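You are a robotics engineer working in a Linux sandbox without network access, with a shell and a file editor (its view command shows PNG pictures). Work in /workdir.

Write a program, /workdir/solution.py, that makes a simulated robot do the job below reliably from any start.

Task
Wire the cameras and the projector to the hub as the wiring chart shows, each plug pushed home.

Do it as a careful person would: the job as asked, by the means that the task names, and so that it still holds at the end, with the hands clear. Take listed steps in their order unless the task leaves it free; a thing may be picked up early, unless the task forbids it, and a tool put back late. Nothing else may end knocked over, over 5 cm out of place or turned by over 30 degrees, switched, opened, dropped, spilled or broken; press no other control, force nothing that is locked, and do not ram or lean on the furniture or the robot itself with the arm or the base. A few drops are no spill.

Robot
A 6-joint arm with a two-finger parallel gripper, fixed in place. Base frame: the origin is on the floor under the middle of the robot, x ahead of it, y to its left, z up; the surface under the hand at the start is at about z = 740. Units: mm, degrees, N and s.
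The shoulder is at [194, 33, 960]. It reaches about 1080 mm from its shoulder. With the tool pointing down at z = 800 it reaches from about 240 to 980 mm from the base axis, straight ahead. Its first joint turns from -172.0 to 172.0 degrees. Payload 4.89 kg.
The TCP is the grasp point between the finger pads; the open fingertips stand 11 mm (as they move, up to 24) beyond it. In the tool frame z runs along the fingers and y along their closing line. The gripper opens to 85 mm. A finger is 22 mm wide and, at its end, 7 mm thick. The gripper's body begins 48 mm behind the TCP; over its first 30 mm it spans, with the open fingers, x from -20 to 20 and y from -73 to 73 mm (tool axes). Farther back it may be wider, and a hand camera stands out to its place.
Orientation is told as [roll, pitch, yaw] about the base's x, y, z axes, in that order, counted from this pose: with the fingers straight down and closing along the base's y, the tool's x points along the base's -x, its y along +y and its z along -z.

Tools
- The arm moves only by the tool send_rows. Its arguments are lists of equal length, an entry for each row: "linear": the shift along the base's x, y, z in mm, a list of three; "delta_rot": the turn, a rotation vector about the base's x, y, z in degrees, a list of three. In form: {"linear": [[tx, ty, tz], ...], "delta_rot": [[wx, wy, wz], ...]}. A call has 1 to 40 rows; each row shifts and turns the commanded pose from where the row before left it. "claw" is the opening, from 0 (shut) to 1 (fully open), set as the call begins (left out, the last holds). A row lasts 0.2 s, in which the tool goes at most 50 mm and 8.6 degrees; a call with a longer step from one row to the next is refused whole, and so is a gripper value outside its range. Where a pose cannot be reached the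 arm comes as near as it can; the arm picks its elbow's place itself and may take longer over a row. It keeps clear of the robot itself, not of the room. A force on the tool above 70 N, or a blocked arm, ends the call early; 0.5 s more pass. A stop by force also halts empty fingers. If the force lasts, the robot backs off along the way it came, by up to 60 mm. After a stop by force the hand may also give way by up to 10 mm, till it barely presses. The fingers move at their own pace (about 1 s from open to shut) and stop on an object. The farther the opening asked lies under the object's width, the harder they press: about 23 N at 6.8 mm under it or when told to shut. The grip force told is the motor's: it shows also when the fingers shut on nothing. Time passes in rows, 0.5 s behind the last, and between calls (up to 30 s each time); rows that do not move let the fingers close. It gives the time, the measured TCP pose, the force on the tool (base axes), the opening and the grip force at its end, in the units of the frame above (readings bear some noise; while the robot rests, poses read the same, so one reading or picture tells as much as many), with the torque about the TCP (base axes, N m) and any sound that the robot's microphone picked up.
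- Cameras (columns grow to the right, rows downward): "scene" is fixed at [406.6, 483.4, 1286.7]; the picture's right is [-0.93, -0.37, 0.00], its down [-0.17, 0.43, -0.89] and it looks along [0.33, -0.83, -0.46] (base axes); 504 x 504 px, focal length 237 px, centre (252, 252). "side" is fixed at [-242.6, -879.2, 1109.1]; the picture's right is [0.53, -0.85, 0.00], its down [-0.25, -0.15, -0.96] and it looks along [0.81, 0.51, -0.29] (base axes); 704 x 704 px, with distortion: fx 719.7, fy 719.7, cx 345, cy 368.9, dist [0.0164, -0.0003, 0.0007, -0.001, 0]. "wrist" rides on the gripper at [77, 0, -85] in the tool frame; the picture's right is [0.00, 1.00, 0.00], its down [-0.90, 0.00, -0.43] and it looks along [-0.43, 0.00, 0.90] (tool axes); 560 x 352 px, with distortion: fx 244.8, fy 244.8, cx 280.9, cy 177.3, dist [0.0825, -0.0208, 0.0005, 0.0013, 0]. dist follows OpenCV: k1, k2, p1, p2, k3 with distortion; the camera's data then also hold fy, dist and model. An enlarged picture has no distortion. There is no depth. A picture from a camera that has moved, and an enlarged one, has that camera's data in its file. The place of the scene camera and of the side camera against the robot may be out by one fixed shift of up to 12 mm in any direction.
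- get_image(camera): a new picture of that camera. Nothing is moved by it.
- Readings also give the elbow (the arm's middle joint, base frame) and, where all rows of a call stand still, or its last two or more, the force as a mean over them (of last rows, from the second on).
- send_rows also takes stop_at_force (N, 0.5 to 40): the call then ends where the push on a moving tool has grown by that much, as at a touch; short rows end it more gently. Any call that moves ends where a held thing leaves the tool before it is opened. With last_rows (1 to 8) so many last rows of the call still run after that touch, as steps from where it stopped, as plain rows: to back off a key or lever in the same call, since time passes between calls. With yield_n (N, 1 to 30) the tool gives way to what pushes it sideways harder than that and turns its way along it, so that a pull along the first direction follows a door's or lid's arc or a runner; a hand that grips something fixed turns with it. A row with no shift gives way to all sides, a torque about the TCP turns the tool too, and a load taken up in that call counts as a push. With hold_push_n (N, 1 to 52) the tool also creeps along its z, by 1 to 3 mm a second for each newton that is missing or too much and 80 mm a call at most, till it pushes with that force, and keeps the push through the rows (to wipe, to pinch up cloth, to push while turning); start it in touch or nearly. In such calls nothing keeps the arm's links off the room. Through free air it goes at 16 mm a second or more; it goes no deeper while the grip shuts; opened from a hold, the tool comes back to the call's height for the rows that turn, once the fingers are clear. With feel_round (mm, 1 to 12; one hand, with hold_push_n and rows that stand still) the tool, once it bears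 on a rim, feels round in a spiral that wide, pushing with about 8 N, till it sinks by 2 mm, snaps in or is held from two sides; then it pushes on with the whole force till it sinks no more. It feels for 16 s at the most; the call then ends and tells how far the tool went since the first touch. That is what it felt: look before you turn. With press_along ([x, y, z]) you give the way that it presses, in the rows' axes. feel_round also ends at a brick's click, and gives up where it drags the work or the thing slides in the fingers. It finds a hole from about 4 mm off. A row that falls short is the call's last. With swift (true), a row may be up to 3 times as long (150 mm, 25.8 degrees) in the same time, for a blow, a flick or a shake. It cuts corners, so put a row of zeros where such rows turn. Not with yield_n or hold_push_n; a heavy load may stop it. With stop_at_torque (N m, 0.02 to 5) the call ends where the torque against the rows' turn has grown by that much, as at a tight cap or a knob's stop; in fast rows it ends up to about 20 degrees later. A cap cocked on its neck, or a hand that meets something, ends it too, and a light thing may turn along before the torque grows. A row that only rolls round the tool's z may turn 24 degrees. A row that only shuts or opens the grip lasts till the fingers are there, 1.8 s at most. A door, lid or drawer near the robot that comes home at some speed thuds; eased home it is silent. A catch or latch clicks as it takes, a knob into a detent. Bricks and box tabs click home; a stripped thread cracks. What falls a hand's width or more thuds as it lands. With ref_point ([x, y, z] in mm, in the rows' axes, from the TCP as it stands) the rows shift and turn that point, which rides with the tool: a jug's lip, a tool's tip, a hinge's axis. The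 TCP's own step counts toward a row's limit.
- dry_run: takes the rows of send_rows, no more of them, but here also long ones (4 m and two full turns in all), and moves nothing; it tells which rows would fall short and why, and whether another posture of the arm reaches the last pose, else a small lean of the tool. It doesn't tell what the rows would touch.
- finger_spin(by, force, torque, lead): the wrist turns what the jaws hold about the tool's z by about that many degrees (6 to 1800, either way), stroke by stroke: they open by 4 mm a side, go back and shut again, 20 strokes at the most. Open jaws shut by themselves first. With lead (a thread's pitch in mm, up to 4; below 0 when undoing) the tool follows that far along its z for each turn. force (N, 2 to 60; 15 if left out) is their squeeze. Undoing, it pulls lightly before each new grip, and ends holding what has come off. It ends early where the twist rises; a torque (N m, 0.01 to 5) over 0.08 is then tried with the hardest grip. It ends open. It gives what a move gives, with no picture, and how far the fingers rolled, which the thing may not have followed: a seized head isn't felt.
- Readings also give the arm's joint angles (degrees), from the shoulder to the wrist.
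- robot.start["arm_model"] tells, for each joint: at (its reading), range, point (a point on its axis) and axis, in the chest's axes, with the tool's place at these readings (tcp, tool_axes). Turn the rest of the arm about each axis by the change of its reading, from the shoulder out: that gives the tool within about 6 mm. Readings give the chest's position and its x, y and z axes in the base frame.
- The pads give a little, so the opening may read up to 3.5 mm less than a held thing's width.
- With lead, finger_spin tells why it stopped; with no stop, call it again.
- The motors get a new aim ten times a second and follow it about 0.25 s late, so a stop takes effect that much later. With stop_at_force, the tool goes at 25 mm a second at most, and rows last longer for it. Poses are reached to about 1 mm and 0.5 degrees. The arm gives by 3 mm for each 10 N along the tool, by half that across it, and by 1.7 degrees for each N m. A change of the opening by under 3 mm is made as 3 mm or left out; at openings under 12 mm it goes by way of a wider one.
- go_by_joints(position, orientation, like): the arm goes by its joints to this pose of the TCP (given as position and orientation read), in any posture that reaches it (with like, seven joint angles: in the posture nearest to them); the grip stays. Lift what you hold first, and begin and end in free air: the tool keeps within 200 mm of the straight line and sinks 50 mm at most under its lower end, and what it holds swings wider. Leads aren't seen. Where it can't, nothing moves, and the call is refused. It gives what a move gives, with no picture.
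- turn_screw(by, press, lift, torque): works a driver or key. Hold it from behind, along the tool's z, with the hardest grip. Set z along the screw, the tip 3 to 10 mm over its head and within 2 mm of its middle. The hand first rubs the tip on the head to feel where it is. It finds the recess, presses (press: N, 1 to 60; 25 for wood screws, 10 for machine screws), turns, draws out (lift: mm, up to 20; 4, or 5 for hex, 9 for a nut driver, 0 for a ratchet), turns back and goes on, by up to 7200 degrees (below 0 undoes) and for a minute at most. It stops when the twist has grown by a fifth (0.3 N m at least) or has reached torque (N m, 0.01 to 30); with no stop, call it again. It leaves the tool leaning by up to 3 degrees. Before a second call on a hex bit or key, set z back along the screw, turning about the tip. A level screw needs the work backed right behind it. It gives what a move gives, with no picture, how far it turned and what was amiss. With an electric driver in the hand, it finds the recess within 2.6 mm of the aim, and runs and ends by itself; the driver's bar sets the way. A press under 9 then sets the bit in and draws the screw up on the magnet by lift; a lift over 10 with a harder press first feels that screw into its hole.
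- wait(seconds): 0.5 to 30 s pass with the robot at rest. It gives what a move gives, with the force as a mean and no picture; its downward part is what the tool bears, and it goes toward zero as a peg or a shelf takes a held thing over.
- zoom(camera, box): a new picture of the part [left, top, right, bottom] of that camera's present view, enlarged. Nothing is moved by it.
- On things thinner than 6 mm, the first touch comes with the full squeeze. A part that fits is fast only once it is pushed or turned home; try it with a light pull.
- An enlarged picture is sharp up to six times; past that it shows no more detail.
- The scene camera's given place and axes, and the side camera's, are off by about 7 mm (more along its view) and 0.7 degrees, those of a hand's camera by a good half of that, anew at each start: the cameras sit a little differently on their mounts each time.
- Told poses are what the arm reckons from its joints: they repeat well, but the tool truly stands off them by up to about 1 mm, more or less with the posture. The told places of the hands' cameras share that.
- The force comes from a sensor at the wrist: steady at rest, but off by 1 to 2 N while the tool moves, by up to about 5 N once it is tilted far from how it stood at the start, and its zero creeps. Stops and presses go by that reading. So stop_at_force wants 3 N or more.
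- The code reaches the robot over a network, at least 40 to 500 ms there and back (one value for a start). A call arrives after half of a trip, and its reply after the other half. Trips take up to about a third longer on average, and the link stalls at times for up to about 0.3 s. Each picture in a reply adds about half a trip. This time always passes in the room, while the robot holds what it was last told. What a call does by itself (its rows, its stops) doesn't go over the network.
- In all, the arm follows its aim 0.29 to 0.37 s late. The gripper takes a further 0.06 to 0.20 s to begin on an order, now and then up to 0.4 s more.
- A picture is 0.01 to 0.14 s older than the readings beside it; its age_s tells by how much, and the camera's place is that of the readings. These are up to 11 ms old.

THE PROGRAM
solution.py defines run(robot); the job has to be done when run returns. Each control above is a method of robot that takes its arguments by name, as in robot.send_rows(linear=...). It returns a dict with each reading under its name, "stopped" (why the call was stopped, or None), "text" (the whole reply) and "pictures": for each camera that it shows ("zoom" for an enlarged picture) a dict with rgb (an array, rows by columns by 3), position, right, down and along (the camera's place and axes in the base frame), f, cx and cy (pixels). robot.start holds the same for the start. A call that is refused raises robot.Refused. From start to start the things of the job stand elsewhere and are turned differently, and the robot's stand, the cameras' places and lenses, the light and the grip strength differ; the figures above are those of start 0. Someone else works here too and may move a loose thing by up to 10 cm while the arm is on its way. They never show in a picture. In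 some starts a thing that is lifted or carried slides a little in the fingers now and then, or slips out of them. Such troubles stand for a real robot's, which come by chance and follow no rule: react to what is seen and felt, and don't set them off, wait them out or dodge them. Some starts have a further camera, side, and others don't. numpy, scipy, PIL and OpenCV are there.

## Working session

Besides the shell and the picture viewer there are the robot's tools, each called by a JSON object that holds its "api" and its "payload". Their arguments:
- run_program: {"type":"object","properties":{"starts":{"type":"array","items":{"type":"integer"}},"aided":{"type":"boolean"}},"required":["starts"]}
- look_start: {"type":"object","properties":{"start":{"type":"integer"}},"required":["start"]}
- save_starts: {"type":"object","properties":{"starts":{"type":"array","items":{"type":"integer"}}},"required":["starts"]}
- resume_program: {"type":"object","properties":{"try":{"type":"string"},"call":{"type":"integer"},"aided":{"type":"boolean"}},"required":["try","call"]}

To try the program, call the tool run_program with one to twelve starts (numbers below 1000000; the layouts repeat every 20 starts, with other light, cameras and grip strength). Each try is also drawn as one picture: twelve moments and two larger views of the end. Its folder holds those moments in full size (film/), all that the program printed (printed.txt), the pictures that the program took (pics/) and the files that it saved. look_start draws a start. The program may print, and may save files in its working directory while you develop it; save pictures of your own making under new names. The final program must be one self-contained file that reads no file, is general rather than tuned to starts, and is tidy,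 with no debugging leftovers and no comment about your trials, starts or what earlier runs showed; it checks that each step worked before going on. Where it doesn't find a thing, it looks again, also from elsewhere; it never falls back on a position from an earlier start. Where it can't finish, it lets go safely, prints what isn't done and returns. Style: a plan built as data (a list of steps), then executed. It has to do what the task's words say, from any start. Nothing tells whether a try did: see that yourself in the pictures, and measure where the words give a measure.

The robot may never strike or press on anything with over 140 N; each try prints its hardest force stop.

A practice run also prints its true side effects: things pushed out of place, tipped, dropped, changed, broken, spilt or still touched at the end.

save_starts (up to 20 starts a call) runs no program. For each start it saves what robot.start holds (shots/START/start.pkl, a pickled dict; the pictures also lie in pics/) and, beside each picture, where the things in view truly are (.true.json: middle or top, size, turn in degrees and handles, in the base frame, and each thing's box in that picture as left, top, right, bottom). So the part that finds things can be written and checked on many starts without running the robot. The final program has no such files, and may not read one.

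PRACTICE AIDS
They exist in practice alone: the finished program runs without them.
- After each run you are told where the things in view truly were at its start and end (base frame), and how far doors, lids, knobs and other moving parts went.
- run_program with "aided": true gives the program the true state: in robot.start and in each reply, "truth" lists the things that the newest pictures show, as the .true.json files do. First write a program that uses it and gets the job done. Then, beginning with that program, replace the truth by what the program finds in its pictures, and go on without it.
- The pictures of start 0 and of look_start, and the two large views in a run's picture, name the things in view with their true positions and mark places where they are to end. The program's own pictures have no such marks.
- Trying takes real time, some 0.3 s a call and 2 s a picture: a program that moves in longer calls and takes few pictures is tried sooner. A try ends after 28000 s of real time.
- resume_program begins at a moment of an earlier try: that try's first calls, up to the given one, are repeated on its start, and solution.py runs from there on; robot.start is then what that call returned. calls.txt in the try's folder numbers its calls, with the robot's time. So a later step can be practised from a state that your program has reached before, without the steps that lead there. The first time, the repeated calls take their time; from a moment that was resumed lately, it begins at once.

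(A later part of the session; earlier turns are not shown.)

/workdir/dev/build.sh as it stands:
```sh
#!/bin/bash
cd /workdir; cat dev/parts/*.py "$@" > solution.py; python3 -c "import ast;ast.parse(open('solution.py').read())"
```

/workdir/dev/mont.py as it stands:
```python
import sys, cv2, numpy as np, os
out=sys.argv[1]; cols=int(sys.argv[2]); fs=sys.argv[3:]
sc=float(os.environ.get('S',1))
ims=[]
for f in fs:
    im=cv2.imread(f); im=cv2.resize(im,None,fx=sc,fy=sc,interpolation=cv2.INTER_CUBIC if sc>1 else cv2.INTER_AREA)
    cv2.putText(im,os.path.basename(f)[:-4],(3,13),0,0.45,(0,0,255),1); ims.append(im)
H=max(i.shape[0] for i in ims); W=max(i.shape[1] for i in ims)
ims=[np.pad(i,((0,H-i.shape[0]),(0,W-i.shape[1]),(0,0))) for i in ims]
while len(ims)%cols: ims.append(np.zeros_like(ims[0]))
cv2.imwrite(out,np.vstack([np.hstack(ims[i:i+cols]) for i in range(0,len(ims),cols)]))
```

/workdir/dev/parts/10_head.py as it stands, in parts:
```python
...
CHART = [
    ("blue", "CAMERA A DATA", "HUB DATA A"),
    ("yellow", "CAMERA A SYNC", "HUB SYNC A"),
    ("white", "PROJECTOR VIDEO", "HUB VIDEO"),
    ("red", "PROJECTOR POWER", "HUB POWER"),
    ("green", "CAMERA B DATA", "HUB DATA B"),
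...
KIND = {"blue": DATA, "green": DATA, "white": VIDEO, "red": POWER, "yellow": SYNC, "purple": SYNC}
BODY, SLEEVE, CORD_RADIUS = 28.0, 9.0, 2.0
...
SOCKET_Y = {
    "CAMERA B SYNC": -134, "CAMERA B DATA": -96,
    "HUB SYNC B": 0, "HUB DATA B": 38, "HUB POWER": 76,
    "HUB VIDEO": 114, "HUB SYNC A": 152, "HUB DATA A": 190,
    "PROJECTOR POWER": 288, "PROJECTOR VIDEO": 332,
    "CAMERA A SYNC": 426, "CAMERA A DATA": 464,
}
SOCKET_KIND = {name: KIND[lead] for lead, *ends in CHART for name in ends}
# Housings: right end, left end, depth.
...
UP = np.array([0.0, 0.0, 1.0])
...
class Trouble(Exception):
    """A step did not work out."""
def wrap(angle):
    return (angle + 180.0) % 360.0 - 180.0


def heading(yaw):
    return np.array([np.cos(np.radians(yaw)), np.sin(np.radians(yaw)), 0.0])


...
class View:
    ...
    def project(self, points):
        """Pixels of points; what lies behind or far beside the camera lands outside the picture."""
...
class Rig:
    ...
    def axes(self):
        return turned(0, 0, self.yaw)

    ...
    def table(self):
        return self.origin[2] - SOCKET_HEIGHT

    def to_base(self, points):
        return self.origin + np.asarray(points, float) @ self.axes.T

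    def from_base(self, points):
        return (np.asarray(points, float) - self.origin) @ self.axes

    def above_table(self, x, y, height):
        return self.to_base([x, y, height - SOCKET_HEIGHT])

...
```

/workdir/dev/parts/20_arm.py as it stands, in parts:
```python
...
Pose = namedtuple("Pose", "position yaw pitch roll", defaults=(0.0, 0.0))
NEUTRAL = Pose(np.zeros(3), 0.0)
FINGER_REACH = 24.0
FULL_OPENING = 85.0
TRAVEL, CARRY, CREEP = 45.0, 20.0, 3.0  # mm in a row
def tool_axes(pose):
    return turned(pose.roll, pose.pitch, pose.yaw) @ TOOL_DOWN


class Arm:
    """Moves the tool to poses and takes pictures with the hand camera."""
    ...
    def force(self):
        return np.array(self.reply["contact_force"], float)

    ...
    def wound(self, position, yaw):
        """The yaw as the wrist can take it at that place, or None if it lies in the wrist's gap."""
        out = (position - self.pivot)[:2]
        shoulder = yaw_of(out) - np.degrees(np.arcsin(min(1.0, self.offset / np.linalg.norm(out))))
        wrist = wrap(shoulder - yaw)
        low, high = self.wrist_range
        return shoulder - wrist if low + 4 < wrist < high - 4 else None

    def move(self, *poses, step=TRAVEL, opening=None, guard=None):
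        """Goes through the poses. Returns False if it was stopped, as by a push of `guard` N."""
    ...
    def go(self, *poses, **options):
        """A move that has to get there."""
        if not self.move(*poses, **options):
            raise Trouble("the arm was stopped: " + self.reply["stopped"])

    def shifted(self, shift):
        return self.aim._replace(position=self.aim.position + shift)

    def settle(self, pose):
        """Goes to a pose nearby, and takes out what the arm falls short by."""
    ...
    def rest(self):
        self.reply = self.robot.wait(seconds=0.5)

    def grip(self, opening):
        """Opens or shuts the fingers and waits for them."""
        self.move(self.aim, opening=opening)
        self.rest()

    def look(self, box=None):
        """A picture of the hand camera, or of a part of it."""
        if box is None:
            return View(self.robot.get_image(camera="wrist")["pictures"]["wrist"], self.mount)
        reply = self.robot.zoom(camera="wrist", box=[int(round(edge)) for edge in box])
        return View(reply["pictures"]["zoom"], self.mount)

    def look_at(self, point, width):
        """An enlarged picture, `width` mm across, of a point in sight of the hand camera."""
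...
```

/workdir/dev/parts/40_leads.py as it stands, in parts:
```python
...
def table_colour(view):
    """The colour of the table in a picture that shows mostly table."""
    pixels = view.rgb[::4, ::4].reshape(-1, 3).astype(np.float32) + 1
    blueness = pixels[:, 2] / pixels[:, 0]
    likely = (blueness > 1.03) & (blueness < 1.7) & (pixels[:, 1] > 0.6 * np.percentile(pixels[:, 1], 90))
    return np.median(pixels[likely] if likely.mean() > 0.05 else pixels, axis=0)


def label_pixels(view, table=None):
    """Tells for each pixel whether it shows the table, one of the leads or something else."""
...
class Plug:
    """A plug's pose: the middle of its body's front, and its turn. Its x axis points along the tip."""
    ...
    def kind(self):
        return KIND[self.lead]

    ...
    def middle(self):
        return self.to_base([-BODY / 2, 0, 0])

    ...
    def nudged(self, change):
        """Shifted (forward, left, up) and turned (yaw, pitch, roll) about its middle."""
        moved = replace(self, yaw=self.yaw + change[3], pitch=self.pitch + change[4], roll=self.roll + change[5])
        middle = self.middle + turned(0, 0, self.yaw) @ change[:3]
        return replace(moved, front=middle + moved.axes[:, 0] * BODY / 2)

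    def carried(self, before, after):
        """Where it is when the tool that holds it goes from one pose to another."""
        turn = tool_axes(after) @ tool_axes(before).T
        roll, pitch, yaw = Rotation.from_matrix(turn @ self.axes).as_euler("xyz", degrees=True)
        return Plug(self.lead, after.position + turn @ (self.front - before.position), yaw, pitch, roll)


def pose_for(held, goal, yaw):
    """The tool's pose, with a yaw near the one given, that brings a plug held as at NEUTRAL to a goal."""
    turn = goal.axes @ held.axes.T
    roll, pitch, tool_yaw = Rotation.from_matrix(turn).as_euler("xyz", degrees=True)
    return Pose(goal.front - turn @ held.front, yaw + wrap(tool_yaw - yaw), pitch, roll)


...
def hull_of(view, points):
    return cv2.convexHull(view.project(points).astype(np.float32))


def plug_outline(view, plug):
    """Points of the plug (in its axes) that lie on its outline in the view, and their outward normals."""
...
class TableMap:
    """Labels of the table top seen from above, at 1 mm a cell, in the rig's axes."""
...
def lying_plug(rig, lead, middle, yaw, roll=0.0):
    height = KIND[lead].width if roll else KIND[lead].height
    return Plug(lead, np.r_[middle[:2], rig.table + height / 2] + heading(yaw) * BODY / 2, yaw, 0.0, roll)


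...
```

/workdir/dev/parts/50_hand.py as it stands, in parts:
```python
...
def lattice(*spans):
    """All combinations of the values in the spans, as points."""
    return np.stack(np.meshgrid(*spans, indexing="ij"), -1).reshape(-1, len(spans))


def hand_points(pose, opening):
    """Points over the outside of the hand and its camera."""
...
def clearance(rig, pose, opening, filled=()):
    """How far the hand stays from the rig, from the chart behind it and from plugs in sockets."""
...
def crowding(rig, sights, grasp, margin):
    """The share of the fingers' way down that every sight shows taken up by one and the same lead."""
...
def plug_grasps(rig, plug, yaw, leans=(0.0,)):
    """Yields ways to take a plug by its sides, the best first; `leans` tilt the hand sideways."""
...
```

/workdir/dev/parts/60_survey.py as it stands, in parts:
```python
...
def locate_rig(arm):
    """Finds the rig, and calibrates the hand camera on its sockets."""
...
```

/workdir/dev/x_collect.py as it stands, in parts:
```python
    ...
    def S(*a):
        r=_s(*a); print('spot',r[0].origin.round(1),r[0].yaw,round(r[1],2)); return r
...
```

```bash
cd /workdir && rm -f .gitignore && python3 - <<'EOF'
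p='dev/parts/20_arm.py'
s=open(p).read()
s=s.replace('''        """The yaw as the wrist can take it at that place, or None if it lies in the wrist's gap."""''','''        """The nearest yaw that the wrist can take at that place."""''')
s=s.replace('''        wrist = wrap(shoulder - yaw)
        low, high = self.wrist_range
        return shoulder - wrist if low + 4 < wrist < high - 4 else None
''','''        low, high = self.wrist_range
        return float(shoulder - np.clip(wrap(shoulder - yaw), low + 4, high - 4))
''')
open(p,'w').write(s)
p='dev/parts/10_head.py'
s=open(p).read()
s=s.replace('''SOCKET_KIND = {name: KIND[lead] for lead, *ends in CHART for name in ends}''','''SOCKET_LEAD = {name: lead for lead, *ends in CHART for name in ends}
SOCKET_KIND = {name: KIND[lead] for name, lead in SOCKET_LEAD.items()}''')
open(p,'w').write(s)
EOF
cat > dev/parts/70_bench.py <<'EOF'


# ---------------------------------------------------------------- the work at the bench

OVERVIEW_BOX = [120, 5, 440, 206]
OVERVIEW_YS = (-50, 190, 430)
FLY_HEIGHT, CARRY_HEIGHT = 150.0, 80.0
CORD_PULL, HOME_PUSH = 8.0, 38.0
# Offsets (left, up) at which a socket is tried.
PROBES = [(0, 0), (0, 1.3), (0, -1.3), (0.9, 0), (-0.9, 0), (0, 2.6), (0, -2.6)]


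class Bench:
    """The arm at the rig, and what is known about the leads."""

    def __init__(self, robot):
        self.arm = Arm(robot)
        self.rig = None
        self.table = None
        self.table_colour = None
        self.filled = set()

    def seated(self, name, out=0.0):
        """The plug of a socket, standing out by so much."""
        return Plug(SOCKET_LEAD[name], self.rig.to_base([-out, SOCKET_Y[name], 0]), self.rig.yaw)

    def fly(self, pose, opening=None):
        """Takes the empty hand up, across and down to a pose."""
        arm, level = self.arm, self.rig.table + FLY_HEIGHT
        start = arm.shifted(UP * max(0.0, level - arm.aim.position[2]))
        end = pose._replace(position=pose.position + UP * max(0.0, level - pose.position[2]))
        arm.go(start, end, pose, opening=opening)
        arm.rest()

    def sight(self, view):
        return view, label_pixels(view, self.table_colour)

    # ---- looking

    def survey(self):
        """Maps the table in front of the rig."""
        sights = []
        here = self.rig.from_base(self.arm.aim.position)[1]
        for y in OVERVIEW_YS[::1 if here < OVERVIEW_YS[1] else -1]:
            position = self.rig.above_table(-120, y, 330)
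            self.fly(Pose(position, self.arm.wound(position, self.rig.yaw), 8.0), FULL_OPENING)
            view = self.arm.look(OVERVIEW_BOX)
            self.table_colour = table_colour(view)
            sights.append(self.without_seated(*self.sight(view)))
        self.table = TableMap(self.rig, sights)

    def without_seated(self, view, labels):
        labels = labels.copy()
        for name in self.filled:
            corners = self.seated(name).to_base(lattice([-BODY - 3, 3], [-13, 13], [-7, 7]))
            cv2.fillConvexPoly(labels, hull_of(view, corners).astype(np.int32), OTHER)
        return view, labels

    def inspect(self, rough):
        """Looks at a loose plug from above and from behind. Returns the plug and both sights."""
        arm, rig = self.arm, self.rig
        yaw = arm.wound(rough.middle, rough.yaw)
        self.fly(Pose(rough.middle + 70 * heading(yaw) + 135 * UP, yaw), 32.0)
        above = self.without_seated(*self.sight(arm.look_at(rough.middle, 150.0)))
        near = [plug for score, plug in TableMap(rig, [above]).plugs(rough.lead) if score > 0.6]
        if not near:
            raise Trouble(f"the {rough.lead} plug is no longer there")
        rough = min(near, key=lambda plug: np.linalg.norm(plug.middle - rough.middle))
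        hover = Pose(rough.middle - 10 * heading(yaw) + 100 * UP, yaw)
        while clearance(rig, hover, 32.0) < 8:
            hover = hover._replace(position=hover.position + 5 * UP)
        arm.go(hover._replace(position=np.r_[hover.position[:2], arm.aim.position[2]]), hover)
        arm.rest()
        sights = [above, self.without_seated(*self.sight(arm.look_at(rough.middle, 120.0)))]
        toward_camera = above[0].origin - rough.middle
        best = (None, 0.0)
        for rise, roll in lattice([0, 7, 15, 25, 36], [0, 90, 35, -35]):
            guess = replace(rough, front=rough.front + toward_camera * rise / toward_camera[2], roll=rough.roll + roll)
            best = max(best, fit_plug(sights, guess, [5, 5, 4, 10, 8, 12]), key=lambda fit: fit[1])
            if best[1] > 0.85:
                break
        if best[1] < 0.5:
            raise Trouble(f"the {rough.lead} plug cannot be made out")
        return self.settled(best[0]), sights

    def settled(self, plug):
        """The plug, set exactly on the table if it lies there as nearly as can be told."""
        flat = lying_plug(self.rig, plug.lead, plug.middle, plug.yaw, 90.0 * plug.on_edge)
        level = abs(plug.pitch) < 4.5 and abs(wrap(4 * plug.roll)) < 4 * 8
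        return flat if level and plug.middle[2] < flat.middle[2] + 1.6 else plug

    def look_in_hand(self, held):
        """Looks at the held plug. Returns it as it really sits in the fingers, and the view."""
        pose = self.arm.pose
        plug = held.carried(NEUTRAL, pose)
        view = self.arm.look_at(plug.to_base([-4, 0, 0]), 56.0)
        plug, share = fit_plug([self.sight(view)], plug, [2.0, 0.4, 0.5, 1.0, 3.0, 1.0],
                               usable=lambda points: (points[:, 0] > -4) | (points[:, 0] < 2 - BODY))
        return plug.carried(pose, NEUTRAL), view

    # ---- handling

    def free_grasp(self, grasps, sights):
        """The first of the grasps that has room."""
        for grasp in grasps:
            if clearance(self.rig, grasp.pose, grasp.opening, self.filled) > 2.5 \
                    and crowding(self.rig, sights, grasp, 1.5) < 0.002:
                return grasp
        return None

    def take(self, grasp):
        """Goes down and shuts the fingers. Returns the height of the table if they felt it."""
        arm = self.arm
        along = tool_axes(grasp.pose)[:, 2]
        start = grasp.pose._replace(position=grasp.pose.position + along * (arm.aim.position[2] - grasp.pose.position[2]) / along[2])
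        arm.go(start, opening=grasp.opening)
        arm.grip(grasp.opening)
        arm.move(grasp.pose._replace(position=grasp.pose.position - 3 * along), guard=6.0)
        arm.rest()
        if (grasp.pose.position - arm.pose.position) @ along > 6.5:
            raise Trouble("something is in the fingers' way")
        deep = hand_points(grasp.pose, grasp.opening)[:, 2].min() < self.rig.table + 1.5
        felt = None
        if deep:
            if not arm.move(grasp.pose._replace(position=grasp.pose.position + 3 * along), step=0.7, guard=4.0):
                arm.rest()
                felt = hand_points(arm.pose, grasp.opening)[:, 2].min()
            arm.go(grasp.pose._replace(position=grasp.pose.position + along * ((arm.pose.position - grasp.pose.position) @ along - 1.0)))
        else:
            arm.go(grasp.pose)
        arm.grip(0.0)
        if not grasp.width - 3.5 < arm.opening < grasp.width + 2.5:
            raise Trouble(f"the fingers shut to {arm.opening:.1f} mm, not to {grasp.width} mm")
        return felt

    def pick(self, plug, grasp):
        """Takes a plug. Returns it as it is held."""
        felt = self.take(grasp)
        if felt is not None and abs(felt - self.rig.table) < 2:
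            plug = replace(plug, front=plug.front + (felt - self.rig.table) * UP)
        held = plug.carried(self.arm.pose, NEUTRAL)
        return Plug(plug.lead, held.front * [1, 0, 1], 0.0, held.pitch, 90.0 * plug.on_edge)

    def carry(self, *poses):
        if not self.arm.move(*poses, step=CARRY, guard=CORD_PULL):
            raise Trouble("the carry was stopped: " + self.arm.reply["stopped"])

    def bring(self, held, name):
        """Carries the held plug to just in front of its socket."""
        arm, rig = self.arm, self.rig
        yaw = arm.wound(rig.socket(name), rig.yaw)
        x, y, _ = rig.from_base(arm.aim.position)
        height = CARRY_HEIGHT + FINGER_REACH
        lane = min(x, -110.0)
        before = pose_for(held, self.seated(name, held.kind.tip + 9), yaw)
        lifted = arm.aim._replace(position=rig.above_table(x, y, height))
        self.carry(lifted, Pose(rig.above_table(lane, y, height), arm.aim.yaw),
                   Pose(rig.above_table(-110.0, SOCKET_Y[name], height), yaw),
                   before._replace(position=before.position + rig.axes @ [-12, 0, 25]), before)

    def insert(self, held, name):
        """Puts the held plug into the socket before it and pushes it home."""
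        arm, rig, tip = self.arm, self.rig, held.kind.tip
        yaw = arm.aim.yaw
        arm.rest()
        held, view = self.look_in_hand(held)
        seen = find_socket(view, rig, name, 3.0)
        socket = self.seated(name) if seen is None else replace(self.seated(name), front=seen)

        def pose_at(depth, offset):
            return pose_for(held, socket.nudged(np.r_[depth - tip, offset, 0, 0, 0]), yaw)

        def depth():
            arm.rest()
            return rig.from_base(held.carried(NEUTRAL, arm.pose).front)[0] + tip

        for offset in PROBES:
            arm.settle(pose_at(-2.5, offset))
            arm.move(arm.shifted(7.0 * rig.axes[:, 0]), step=1.5, guard=14.0)
            if depth() > 2.0:
                break
        else:
            raise Trouble(f"the plug does not enter {name}")
        arm.move(arm.shifted((tip - depth() + 9.0) * rig.axes[:, 0]), step=2.0, guard=HOME_PUSH)
        depth()
        arm.go(arm.pose)
        depth()
        self.look_in_hand(held)

    def let_go(self):
        """Opens the fingers a little and draws them out upward."""
        arm = self.arm
        arm.grip(min(arm.opening + 7.0, FULL_OPENING))
        arm.move(arm.shifted(-tool_axes(arm.aim)[:, 2] * 50), guard=CORD_PULL)

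    def gap(self, name):
        """How far the plug stands out of its socket, or None if it is not there."""
        arm, rig = self.arm, self.rig
        position = rig.above_table(-20, SOCKET_Y[name], 125)
        self.fly(Pose(position, arm.wound(position, rig.yaw)), 60.0)
        view = arm.look_at(self.seated(name).middle, 80.0)
        plug, share = fit_plug([self.sight(view)], self.seated(name, 1.0), [4, 1, 0.1, 2, 1, 1])
        return -rig.from_base(plug.front)[0] if share > 0.5 else None

    # ---- steps of the plan

    def find_rig(self):
        self.rig = locate_rig(self.arm)

    def loose_ends(self, lead, sockets):
        """Pairs the loose plugs with the free sockets so that the cord needs no twist."""
        free = sorted(set(sockets) - self.filled, key=SOCKET_Y.get)
        plugs = [plug for _, plug in self.table.plugs(lead)[:len(free)]]
        if len(plugs) == 2:
            left = heading(plugs[0].yaw + 90) + heading(plugs[1].yaw + 90)
            plugs.sort(key=lambda plug: plug.middle @ left)
        return list(zip(plugs, free))

    def connect(self, lead, sockets):
        """Plugs one loose end of a lead into one of its sockets."""
        self.survey()
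        for rough, name in self.loose_ends(lead, sockets):
            plug, sights = self.inspect(rough)
            if plug.on_edge:
                continue
            grasp = self.free_grasp(plug_grasps(self.rig, plug, self.arm.wound(plug.middle, plug.yaw)), sights)
            if grasp is None:
                continue
            held = self.pick(plug, grasp)
            self.bring(held, name)
            self.insert(held, name)
            self.let_go()
            gap = self.gap(name)
            if gap is None:
                raise Trouble(f"the plug is not in {name}")
            self.filled.add(name)
            return
        raise Trouble(f"no {lead} plug can be taken")
EOF
cat > dev/x_debug.py <<'EOF'


# ======== debugging (not part of the final file)
import pickle, time as _time
_st={'n':0,'bench':None}
def _r(a,n=1): return np.round(np.asarray(a,float),n).tolist()
def _pl(p,rig=True):
    if p is None: return 'None'
    R=_st['bench'].rig
    if rig: return '%s(%s y%.0f p%.1f r%.1f)'%(p.lead,_r(R.from_base(p.middle)+[0,0,45]),wrap(p.yaw-R.yaw),p.pitch,p.roll)
    return '%s(%s y%.1f p%.1f r%.1f)'%(p.lead,_r(p.front,2),p.yaw,p.pitch,p.roll)
_log=open('log.txt','w')
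def D(*a):
    b=_st['bench']; print('[%d %.0fs]'%(_st['n'],b.arm.reply['time_s'] if b else 0),*a,file=_log,flush=True)
class _Spy:
    def __init__(s,r): s._r=r; s.start=r.start; s.Refused=r.Refused
    def __getattr__(s,k):
        f=getattr(s._r,k)
        def g(**kw):
            r=f(**kw); _st['n']+=1; b=_st['bench']
            if b is not None and b.rig is not None and k in('send_rows','wait') and (_st.get('v') or r['stopped']):
                R=b.rig; print('     .',_st['n'],k[:4],_r(R.from_base(r['position'])+[0,0,45],2),_r(np.array(r['orientation'])-[0,0,R.yaw]),'F',_r(np.array(r['contact_force'])@R.axes),'w',r['grip_width'],r['stopped'] or '',file=_log,flush=True)
            t=r.get('text','')
            for line in t.split('\n'):
                if any(w in line.lower() for w in('sound','click','thud','heard')): D('TEXT',line)
            return r
        return g
def _wrap(cls,name,show,verbose=False):
    if not hasattr(cls,name): return
    f=getattr(cls,name)
    def g(self,*a,**k):
        old=_st.get('v'); _st['v']=verbose or old
        try: r=f(self,*a,**k)
        except Trouble as e:
            D(name,'TROUBLE',e); raise
        finally: _st['v']=old
        t=show(self,a,r)
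        if t is not None: D(name,t)
        return r
    setattr(cls,name,g)
_PAL=np.array([[0,0,0],[120,140,160],[50,50,50]]+[{'blue':[0,0,255],'green':[0,200,0],'white':[255,255,255],'red':[255,0,0],'yellow':[255,220,0],'purple':[190,0,255]}[k] for k in KIND],np.uint8)
def _survey(b,a,r):
    cv2.imwrite('map_%04d.png'%_st['n'],_PAL[b.table.labels][:,:,::-1]); return ''
_wrap(Bench,'survey',_survey)
_wrap(Bench,'find_rig',lambda b,a,r:(pickle.dump(dict(origin=b.rig.origin,yaw=b.rig.yaw,mount=b.arm.mount),open('rig.pkl','wb')),'%s %.2f %s'%(_r(b.rig.origin),b.rig.yaw,_r(b.arm.mount,2)))[1])
_wrap(Bench,'loose_ends',lambda b,a,r:' '.join(_pl(p)+'>'+n for p,n in r))
_wrap(Bench,'inspect',lambda b,a,r:_pl(r[0]))
_wrap(Bench,'free_grasp',lambda b,a,r:'None' if r is None else '%s y%.0f p%.0f r%.0f open %.0f'%(_r(b.rig.from_base(r.pose.position)+[0,0,45]),r.pose.yaw-b.rig.yaw,r.pose.pitch,r.pose.roll,r.opening))
_wrap(Bench,'take',lambda b,a,r:'felt %s w %.1f'%(None if r is None else round(r-b.rig.table,2),b.arm.opening))
_wrap(Bench,'pick',lambda b,a,r:_pl(r,False))
_wrap(Bench,'look_in_hand',lambda b,a,r:_pl(r[0],False))
_wrap(Bench,'bring',lambda b,a,r:'F %s'%_r(b.arm.force@b.rig.axes))
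_wrap(Bench,'insert',lambda b,a,r:a[1],True)
_wrap(Bench,'gap',lambda b,a,r:'%s %s'%(a[0],None if r is None else round(r,2)))
_fp,_fs=fit_plug,find_socket
def fit_plug(S,g,*a,**k):
    r=_fp(S,g,*a,**k); print('     fit',_pl(r[0]),'%.2f'%r[1],file=_log)
    if len(S)==1:
        v=S[0][0]; im=v.rgb.copy(); pts,_=plug_outline(v,r[0])
        if k.get('usable'): pts=pts[k['usable'](pts)]
        for u in v.project(r[0].to_base(pts)): cv2.circle(im,tuple(np.round(u*8).astype(int)),8,(255,0,255),-1,cv2.LINE_AA,3)
        cv2.imwrite('fit_%04d.png'%_st['n'],np.vstack([im,_PAL[S[0][1]]])[:,:,::-1])
    return r
def find_socket(v,rig,name,*a):
    r=_fs(v,rig,name,*a)
    if _st['bench'].rig is not None: D('socket',name,None if r is None else _r(rig.from_base(r)[1:]-[SOCKET_Y[name],0],2))
    return r
_init=Bench.__init__
def _i(self,robot):
    _init(self,_Spy(robot)); _st['bench']=self
Bench.__init__=_i
EOF
cat > dev/x_run1.py <<'EOF'
def run(robot):
    b=Bench(robot); b.find_rig()
    for lead in ('red','yellow','green','white','blue','purple'):
        sockets=[n for n in SOCKET_LEAD if SOCKET_LEAD[n]==lead]
        for i in range(2):
            try: b.connect(lead,sockets)
            except Trouble as e:
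                print(lead,e); b.let_go()
    b.survey()
    print(len(b.filled))
EOF
dev/build.sh dev/x_debug.py dev/x_run1.py
```

```text
(no output)
```

{"api": "run_program", "payload": {"starts": [1,4,2,9]}}

```text
start 1: the program ran to its end; ended at 977 s after 565 calls; force stops 0; side effects: none; picture: runs/010_start1/film.png
truly, at the start (base frame, mm): blue lead middle [275.0, -456.0, 743.0]; blue plug middle [356.0, -372.0, 745.0], turned -55.0 degrees; blue plug middle [382.0, -409.0, 745.0], turned -55.0 degrees; yellow lead middle [244.0, -727.0, 743.0]; yellow plug middle [319.0, -635.0, 745.0], turned -50.0 degrees; yellow plug middle [349.0, -670.0, 745.0], turned -50.0 degrees; white lead middle [433.0, -261.0, 743.0]; white plug middle [532.0, -199.0, 746.0], turned -69.0 degrees; white plug middle [549.0, -242.0, 746.0], turned -69.0 degrees; red lead middle [322.0, -582.0, 743.0]; red plug middle [354.0, -482.0, 746.0], turned -9.0 degrees; red plug middle [400.0, -489.0, 746.0], turned -9.0 degrees; green lead middle [465.0, -418.0, 743.0]; green plug middle [526.0, -317.0, 745.0], turned -46.0 degrees; green plug middle [558.0, -350.0, 745.0], turned -46.0 degrees; purple lead middle [56.0, -641.0, 743.0]
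truly, at the end (base frame, mm): blue lead middle [279.0, -462.0, 743.0]; blue plug middle [370.0, -395.0, 745.0], turned -62.0 degrees; blue plug middle [383.0, -410.0, 745.0], turned -52.0 degrees; yellow lead middle [459.0, -457.0, 765.0]; yellow plug middle [620.0, -421.0, 785.0], turned -135.0 degrees; yellow plug middle [427.0, -615.0, 785.0], turned -135.0 degrees; white lead middle [405.0, -492.0, 769.0]; white plug middle [552.0, -486.0, 785.0], turned -135.0 degrees; white plug middle [398.0, -640.0, 785.0], turned -135.0 degrees; red lead middle [382.0, -519.0, 763.0]; red plug middle [521.0, -517.0, 785.0], turned -135.0 degrees; red plug middle [371.0, -667.0, 785.0], turned -135.0 degrees; green lead middle [294.0, -625.0, 757.0]; green plug middle [391.0, -447.0, 750.0], turned -30.0 degrees; green plug middle [249.0, -789.0, 785.0], turned -135.0 degrees; purple lead middle [192.0, -691.0, 764.0]
green no green plug can be taken
blue no blue plug can be taken
blue no blue plug can be taken
9

start 4: the program ran to its end; ended at 898 s after 544 calls; force stops 0; side effects: none; picture: runs/010_start4/film.png
truly, at the start (base frame, mm): blue lead middle [315.0, -411.0, 743.0]; blue plug middle [386.0, -318.0, 745.0], turned -48.0 degrees; blue plug middle [416.0, -353.0, 745.0], turned -49.0 degrees; yellow lead middle [262.0, -737.0, 743.0]; yellow plug middle [288.0, -621.0, 745.0], turned -24.0 degrees; yellow plug middle [330.0, -639.0, 745.0], turned -24.0 degrees; white lead middle [506.0, -222.0, 743.0]; white plug middle [584.0, -135.0, 746.0], turned -53.0 degrees; white plug middle [612.0, -171.0, 746.0], turned -53.0 degrees; red lead middle [393.0, -456.0, 743.0]; red plug middle [500.0, -408.0, 746.0], turned -78.0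 degrees; red plug middle [510.0, -453.0, 746.0], turned -78.0 degrees; green lead middle [490.0, -343.0, 759.0]; green plug middle [570.0, -275.0, 745.0], turned -66.0 degrees; green plug middle [589.0, -317.0, 745.0], turned -66.0 degrees; purple lead middle [122.0, -609.0, 743.0]
truly, at the end (base frame, mm): blue lead middle [292.0, -384.0, 743.0]; blue plug middle [398.0, -345.0, 745.0], turned -78.0 degrees; blue plug middle [407.0, -362.0, 745.0], turned -73.0 degrees; yellow lead middle [522.0, -396.0, 770.0]; yellow plug middle [690.0, -350.0, 785.0], turned -134.0 degrees; yellow plug middle [497.0, -544.0, 785.0], turned -135.0 degrees; white lead middle [471.0, -425.0, 780.0]; white plug middle [623.0, -415.0, 785.0], turned -135.0 degrees; white plug middle [469.0, -569.0, 785.0], turned -135.0 degrees; red lead middle [442.0, -457.0, 763.0]; red plug middle [592.0, -447.0, 785.0], turned -134.0 degrees; red plug middle [442.0, -596.0, 785.0], turned -135.0 degrees; green lead middle [445.0, -451.0, 763.0]; green plug middle [470.0, -328.0, 748.0], turned 32.0 degrees; green plug middle [488.0, -378.0, 753.0], turned 45.0 degrees; purple lead middle [263.0, -620.0, 765.0]
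green the carry was stopped: stopped in row 17: the force on the tool changed by as much as was asked; the commanded pose now lies on the row's line, as far along as the tool got
green no green plug can be taken
blue no blue plug can be taken
blue no blue plug can be taken
8

start 2: the program ran to its end; ended at 955 s after 545 calls; force stops 0; side effects: none; picture: runs/010_start2/film.png
truly, at the start (base frame, mm): blue lead middle [446.0, -477.0, 743.0]; blue plug middle [463.0, -355.0, 745.0], turned -17.0 degrees; blue plug middle [504.0, -385.0, 745.0], turned -14.0 degrees; yellow lead middle [346.0, -692.0, 743.0]; yellow plug middle [429.0, -606.0, 745.0], turned -55.0 degrees; yellow plug middle [456.0, -644.0, 745.0], turned -55.0 degrees; white lead middle [659.0, -265.0, 743.0]; white plug middle [695.0, -155.0, 746.0], turned -28.0 degrees; white plug middle [735.0, -176.0, 746.0], turned -28.0 degrees; red lead middle [450.0, -559.0, 756.0]; red plug middle [535.0, -481.0, 746.0], turned 169.0 degrees; red plug middle [562.0, -533.0, 746.0], turned -49.0 degrees; green lead middle [631.0, -343.0, 744.0]; green plug middle [730.0, -280.0, 746.0], turned -68.0 degrees; green plug middle [744.0, -321.0, 745.0], turned -65.0 degrees; purple lead middle [209.0, -703.0, 742.0]
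truly, at the end (base frame, mm): blue lead middle [474.0, -508.0, 758.0]; blue plug middle [412.0, -370.0, 746.0], turned -2.0 degrees; blue plug middle [629.0, -551.0, 785.0], turned -135.0 degrees; yellow lead middle [505.0, -521.0, 754.0]; yellow plug middle [514.0, -642.0, 745.0], turned -176.0 degrees; yellow plug middle [603.0, -579.0, 785.0], turned -135.0 degrees; white lead middle [581.0, -457.0, 771.0]; white plug middle [729.0, -450.0, 785.0], turned -135.0 degrees; white plug middle [575.0, -604.0, 785.0], turned -135.0 degrees; red lead middle [555.0, -483.0, 768.0]; red plug middle [698.0, -482.0, 785.0], turned -135.0 degrees; red plug middle [548.0, -631.0, 785.0], turned 162.0 degrees; green lead middle [424.0, -571.0, 754.0]; green plug middle [539.0, -412.0, 745.0], turned -53.0 degrees; green plug middle [426.0, -753.0, 785.0], turned -135.0 degrees; purple lead middle [369.0, -656.0, 764.0]
yellow no yellow plug can be taken
green no green plug can be taken
blue no blue plug can be taken
9

start 9: the program ran to its end; ended at 890 s after 536 calls; force stops 0; side effects: none; picture: runs/010_start9/film.png
truly, at the start (base frame, mm): blue lead middle [323.0, -538.0, 743.0]; blue plug middle [408.0, -457.0, 745.0], turned -58.0 degrees; blue plug middle [432.0, -496.0, 745.0], turned -58.0 degrees; yellow lead middle [251.0, -857.0, 743.0]; yellow plug middle [280.0, -741.0, 745.0], turned -25.0 degrees; yellow plug middle [322.0, -761.0, 745.0], turned -25.0 degrees; white lead middle [553.0, -422.0, 743.0]; white plug middle [552.0, -305.0, 746.0], turned -11.0 degrees; white plug middle [597.0, -313.0, 746.0], turned -11.0 degrees; red lead middle [455.0, -648.0, 743.0]; red plug middle [464.0, -531.0, 746.0], turned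 -16.0 degrees; red plug middle [509.0, -543.0, 746.0], turned -16.0 degrees; green lead middle [569.0, -521.0, 744.0]; green plug middle [637.0, -439.0, 745.0], turned -53.0 degrees; green plug middle [664.0, -476.0, 745.0], turned -53.0 degrees; purple lead middle [147.0, -686.0, 743.0]
truly, at the end (base frame, mm): blue lead middle [592.0, -463.0, 769.0]; blue plug middle [752.0, -428.0, 785.0], turned -135.0 degrees; blue plug middle [558.0, -621.0, 785.0], turned -135.0 degrees; yellow lead middle [420.0, -681.0, 754.0]; yellow plug middle [333.0, -575.0, 745.0], turned 22.0 degrees; yellow plug middle [533.0, -650.0, 785.0], turned -135.0 degrees; white lead middle [504.0, -523.0, 754.0]; white plug middle [467.0, -339.0, 746.0], turned -173.0 degrees; white plug middle [504.0, -675.0, 786.0], turned -135.0 degrees; red lead middle [513.0, -508.0, 754.0]; red plug middle [627.0, -553.0, 785.0], turned -134.0 degrees; red plug middle [525.0, -643.0, 746.0], turned -165.0 degrees; green lead middle [502.0, -587.0, 759.0]; green plug middle [450.0, -729.0, 785.0], turned -135.0 degrees; green plug middle [665.0, -521.0, 745.0], turned 131.0 degrees; purple lead middle [299.0, -726.0, 764.0]
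red no red plug can be taken
yellow no yellow plug can be taken
green no green plug can be taken
white no white plug can be taken
8
```

```bash
cd /workdir && ls runs/010_start1 | head -80 | tr '\n' ' '; head -90 runs/010_start1/log.txt | cut -c1-170
```

```text
calls.txt film film.png fit_0072.png fit_0087.png fit_0093.png fit_0121.png fit_0136.png fit_0142.png fit_0176.png fit_0191.png fit_0197.png fit_0225.png fit_0240.png fit_0246.png fit_0273.png fit_0288.png fit_0294.png fit_0340.png fit_0355.png fit_0361.png fit_0389.png fit_0404.png fit_0410.png fit_0486.png fit_0501.png fit_0507.png fit_0535.png fit_0550.png fit_0556.png log.txt map_0053.png map_0102.png map_0151.png map_0206.png map_0255.png map_0303.png map_0321.png map_0370.png map_0419.png map_0443.png map_0467.png map_0516.png map_0565.png pics printed.txt rig.pkl solution.py [44 66s] find_rig [327.2, -729.3, 786.1] -44.94 [-1.39, 1.89, 3.68, -0.19, -0.17, 0.29]
[53 78s] survey 
[53 78s] loose_ends red([-118.0, 222.0, 6.0] y126 p0.0 r0.0)>HUB POWER red([-155.0, 195.0, 6.0] y126 p0.0 r0.0)>PROJECTOR POWER
     fit red([-119.2, 221.9, 5.1] y126 p0.1 r0.4) 1.00
[59 89s] inspect red([-119.2, 221.9, 6.0] y126 p0.0 r0.0)
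[59 89s] free_grasp [-115.7, 217.1, 24.7] y126 p0 r0 open 22
     . 65 send [-116.66, 216.78, 26.64] [0.2, -0.1, 125.9] F [0.4, 0.2, 1.5] w 22.4 stopped in row 5: the force on the tool changed by as much as was asked; the commanded
[69 106s] take felt 2.55 w 12.0
[69 106s] pick red([19.83, 0.0, -21.74] y0.0 p-0.0 r0.0)
[70 119s] bring F [0.1, 0.1, 0.7]
     . 71 wait [-38.61, 75.83, 66.24] [0.1, 0.0, -0.1] F [0.2, 0.2, 0.9] w 12.0 
     fit red([-33.3, 76.0, 44.5] y0 p0.0 r0.1) 0.48
[72 120s] look_in_hand red([19.32, 0.12, -21.78] y0.1 p0.0 r0.0)
[72 120s] socket HUB POWER None
     . 73 send [-32.25, 74.98, 66.34] [0.1, 0.0, -0.1] F [-0.1, 0.2, 0.6] w 12.0 
     . 74 wait [-31.11, 75.54, 66.34] [0.1, 0.0, -0.1] F [0.3, 0.1, 0.3] w 12.0 
     . 75 send [-31.19, 75.61, 66.24] [0.1, 0.0, -0.1] F [-0.1, 0.2, 0.2] w 12.0 
     . 76 wait [-31.19, 75.61, 66.24] [0.1, 0.0, -0.1] F [-0.1, 0.2, 0.4] w 12.0 
     . 77 send [-31.19, 75.47, 67.34] [0.1, 0.0, -0.1] F [-0.0, -0.1, 0.2] w 12.0 
     . 78 wait [-31.19, 75.47, 67.34] [0.1, 0.0, -0.1] F [0.1, -0.1, -0.1] w 12.0 
     . 79 send [-30.41, 75.97, 66.24] [0.1, 0.0, -0.1] F [-0.0, -0.6, 0.5] w 12.0 
     . 80 send [-25.53, 75.61, 66.74] [0.0, 0.3, -0.2] F [-5.4, -0.5, 1.7] w 12.0 
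     . 81 wait [-25.46, 75.68, 66.74] [0.0, 0.3, -0.2] F [-5.2, -0.3, 1.8] w 12.0 
     . 82 wait [-25.46, 75.68, 66.74] [0.0, 0.3, -0.2] F [-5.2, -0.6, 1.9] w 12.0 
     . 83 send [-17.82, 75.53, 66.94] [-0.1, 1.4, -0.2] F [-28.0, 1.3, 7.2] w 12.0 
[83 134s] TEXT heard: snap
     . 84 wait [-17.75, 75.6, 66.94] [-0.1, 1.4, -0.2] F [-28.4, 1.2, 6.1] w 12.0 
     . 85 send [-17.89, 75.6, 66.94] [-0.1, 1.4, -0.2] F [2.5, 1.0, 0.6] w 12.0 
     . 86 wait [-17.89, 75.6, 66.94] [0.0, 1.4, -0.2] F [2.5, 1.0, 0.3] w 12.0 
     fit red([-11.8, 75.7, 45.1] y-0 p1.1 r0.0) 0.23
[87 140s] look_in_hand red([20.62, 0.18, -21.61] y0.1 p-0.3 r0.0)
[87 140s] insert HUB POWER
     fit red([-13.6, 76.0, 45.0] y-0 p-0.1 r0.1) 0.86
[93 149s] gap HUB POWER -0.4
[102 162s] survey 
[102 162s] loose_ends red([-159.0, 181.0, 6.0] y90 p0.0 r0.0)>PROJECTOR POWER
     fit red([-159.8, 180.0, 5.5] y91 p0.7 r-0.3) 1.00
[108 172s] inspect red([-159.8, 180.0, 6.0] y91 p0.0 r0.0)
[108 172s] free_grasp [-159.8, 177.5, 24.7] y91 p0 r0 open 22
     . 114 send [-159.83, 178.08, 23.44] [0.0, 0.0, 90.1] F [0.5, -0.4, 1.5] w 22.4 stopped in row 9: the force on the tool changed by as much as was asked; the commanded
[118 190s] take felt -0.56 w 12.0
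[118 190s] pick red([16.88, 0.0, -18.8] y0.0 p0.0 r0.0)
[119 202s] bring F [0.3, 0.6, 0.2]
     . 120 wait [-35.12, 288.81, 64.14] [-0.2, 0.3, 0.2] F [0.3, 0.4, 0.2] w 12.0 
     fit red([-33.1, 288.9, 45.3] y0 p0.5 r-0.2) 0.46
[121 204s] look_in_hand red([16.16, 0.2, -18.91] y0.2 p0.2 r0.0)
[121 204s] socket PROJECTOR POWER None
     . 122 send [-27.98, 288.73, 63.64] [0.1, -0.2, -0.3] F [0.7, -0.1, 0.0] w 12.0 
     . 123 wait [-28.05, 288.8, 63.74] [0.1, -0.2, -0.2] F [0.7, -0.1, 0.1] w 12.0 
     . 124 send [-27.34, 287.53, 63.74] [0.1, -0.2, -0.2] F [0.4, -0.0, 0.6] w 12.0 
     . 125 wait [-27.27, 287.6, 63.74] [0.1, -0.2, -0.2] F [0.4, -0.4, 0.6] w 12.0 
     . 126 send [-27.84, 288.59, 63.84] [0.0, -0.2, -0.2] F [0.0, 0.3, 0.2] w 12.0 
     . 127 wait [-27.84, 288.59, 63.84] [0.1, -0.2, -0.2] F [0.1, 0.3, 0.4] w 12.0 
     . 128 send [-28.47, 287.39, 63.74] [0.1, -0.2, -0.3] F [0.4, 0.5, 0.3] w 12.0 
     . 129 send [-22.25, 287.67, 63.44] [0.0, 0.2, -0.3] F [-5.4, -0.6, -1.9] w 12.0 
     . 130 wait [-22.25, 287.67, 63.44] [0.0, 0.2, -0.3] F [-5.2, -0.6, -1.9] w 12.0 
     . 131 wait [-22.25, 287.67, 63.44] [0.0, 0.2, -0.3] F [-5.1, -0.7, -1.6] w 12.0 
     . 132 send [-14.97, 287.59, 63.64] [0.0, 1.1, -0.3] F [-29.1, -0.3, 6.1] w 12.0 
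[132 217s] TEXT heard: snap
     . 133 wait [-14.97, 287.59, 63.54] [0.0, 1.1, -0.3] F [-28.8, -0.0, 6.3] w 12.0 
     . 134 send [-15.04, 287.66, 63.64] [-0.3, 1.0, -0.4] F [0.1, -2.1, -0.3] w 12.0 
     . 135 wait [-15.04, 287.66, 63.64] [-0.3, 1.0, -0.4] F [0.4, -2.3, -0.2] w 12.0 
     fit red([-13.9, 287.5, 44.7] y-0 p1.0 r-0.3) 0.20
[136 223s] look_in_hand red([15.49, -0.02, -18.89] y0.0 p-0.0 r0.0)
[136 223s] insert PROJECTOR POWER
     fit red([-13.6, 288.0, 45.0] y-0 p-0.0 r0.1) 0.86
[142 233s] gap PROJECTOR POWER -0.42
[151 245s] survey 
[151 245s] loose_ends yellow([-27.0, 56.0, 5.5] y84 p0.0 r0.0)>HUB SYNC A yellow([-73.0, 61.0, 5.5] y84 p0.0 r0.0)>CAMERA A SYNC
     fit yellow([-27.9, 55.3, 5.7] y85 p-1.4 r1.1) 0.88
[157 256s] inspect yellow([-27.9, 55.3, 5.5] y85 p0.0 r0.0)
[157 256s] free_grasp None
     fit yellow([-73.5, 60.0, 5.3] y85 p0.6 r1.3) 1.00
[163 264s] inspect yellow([-73.5, 60.0, 5.5] y85 p0.0 r0.0)
[163 264s] free_grasp [-74.4, 50.0, 24.7] y85 p0 r0 open 21
     . 169 send [-75.05, 50.77, 23.84] [-0.1, 0.1, 85.0] F [0.6, -0.1, 1.1] w 20.8 stopped in row 8: the force on the tool changed by as much as was asked; the commanded 
[173 281s] take felt -0.21 w 11.2
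[173 281s] pick yellow([23.5, -0.0, -19.51] y0.0 p-0.1 r0.0)
[174 305s] bring F [0.3, 0.3, 0.4]
     . 175 wait [-46.63, 426.36, 64.64] [0.2, 0.2, -0.2] F [0.3, 0.3, 0.4] w 10.8 
     fit yellow([-37.6, 426.6, 45.0] y0 p0.1 r0.2) 0.52
[176 306s] look_in_hand yellow([23.08, 0.27, -19.54] y0.2 p-0.1 r-0.0)
[176 306s] socket CAMERA A SYNC None
     . 177 send [-39.84, 426.63, 64.44] [0.2, 0.2, -0.2] F [0.5, 0.2, 0.3] w 10.8 
     . 178 wait [-39.84, 426.63, 64.34] [0.2, 0.2, -0.6] F [0.6, 0.2, 0.5] w 10.8 
     . 179 send [-39.28, 425.64, 64.14] [0.2, 0.2, -0.6] F [0.7, -0.0, 0.3] w 10.8 
     . 180 wait [-39.35, 425.71, 64.14] [0.2, 0.2, -0.6] F [0.5, -0.1, 0.5] w 10.8 
     . 181 send [-39.35, 425.71, 65.44] [0.2, 0.2, -0.6] F [0.4, -0.1, 0.6] w 10.8 
     . 182 wait [-39.35, 425.71, 65.34] [0.2, 0.2, -0.6] F [0.4, 0.1, 0.6] w 10.8 
     . 183 send [-39.49, 425.85, 64.14] [0.2, 0.3, -0.6] F [0.6, -0.0, 0.9] w 10.8 
```

```bash
cd /workdir && S=0.6 python3 dev/mont.py pics/m.png 3 runs/010_start1/map_*.png; cd runs/010_start1; S=0.55 python3 ../../dev/mont.py ../../pics/m2.png 6 fit_0072.png fit_0087.png fit_0093.png fit_0176.png fit_0191.png fit_0197.png fit_0273.png fit_0288.png fit_0294.png fit_0340.png fit_0355.png fit_0361.png
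```

```text
(no output)
```

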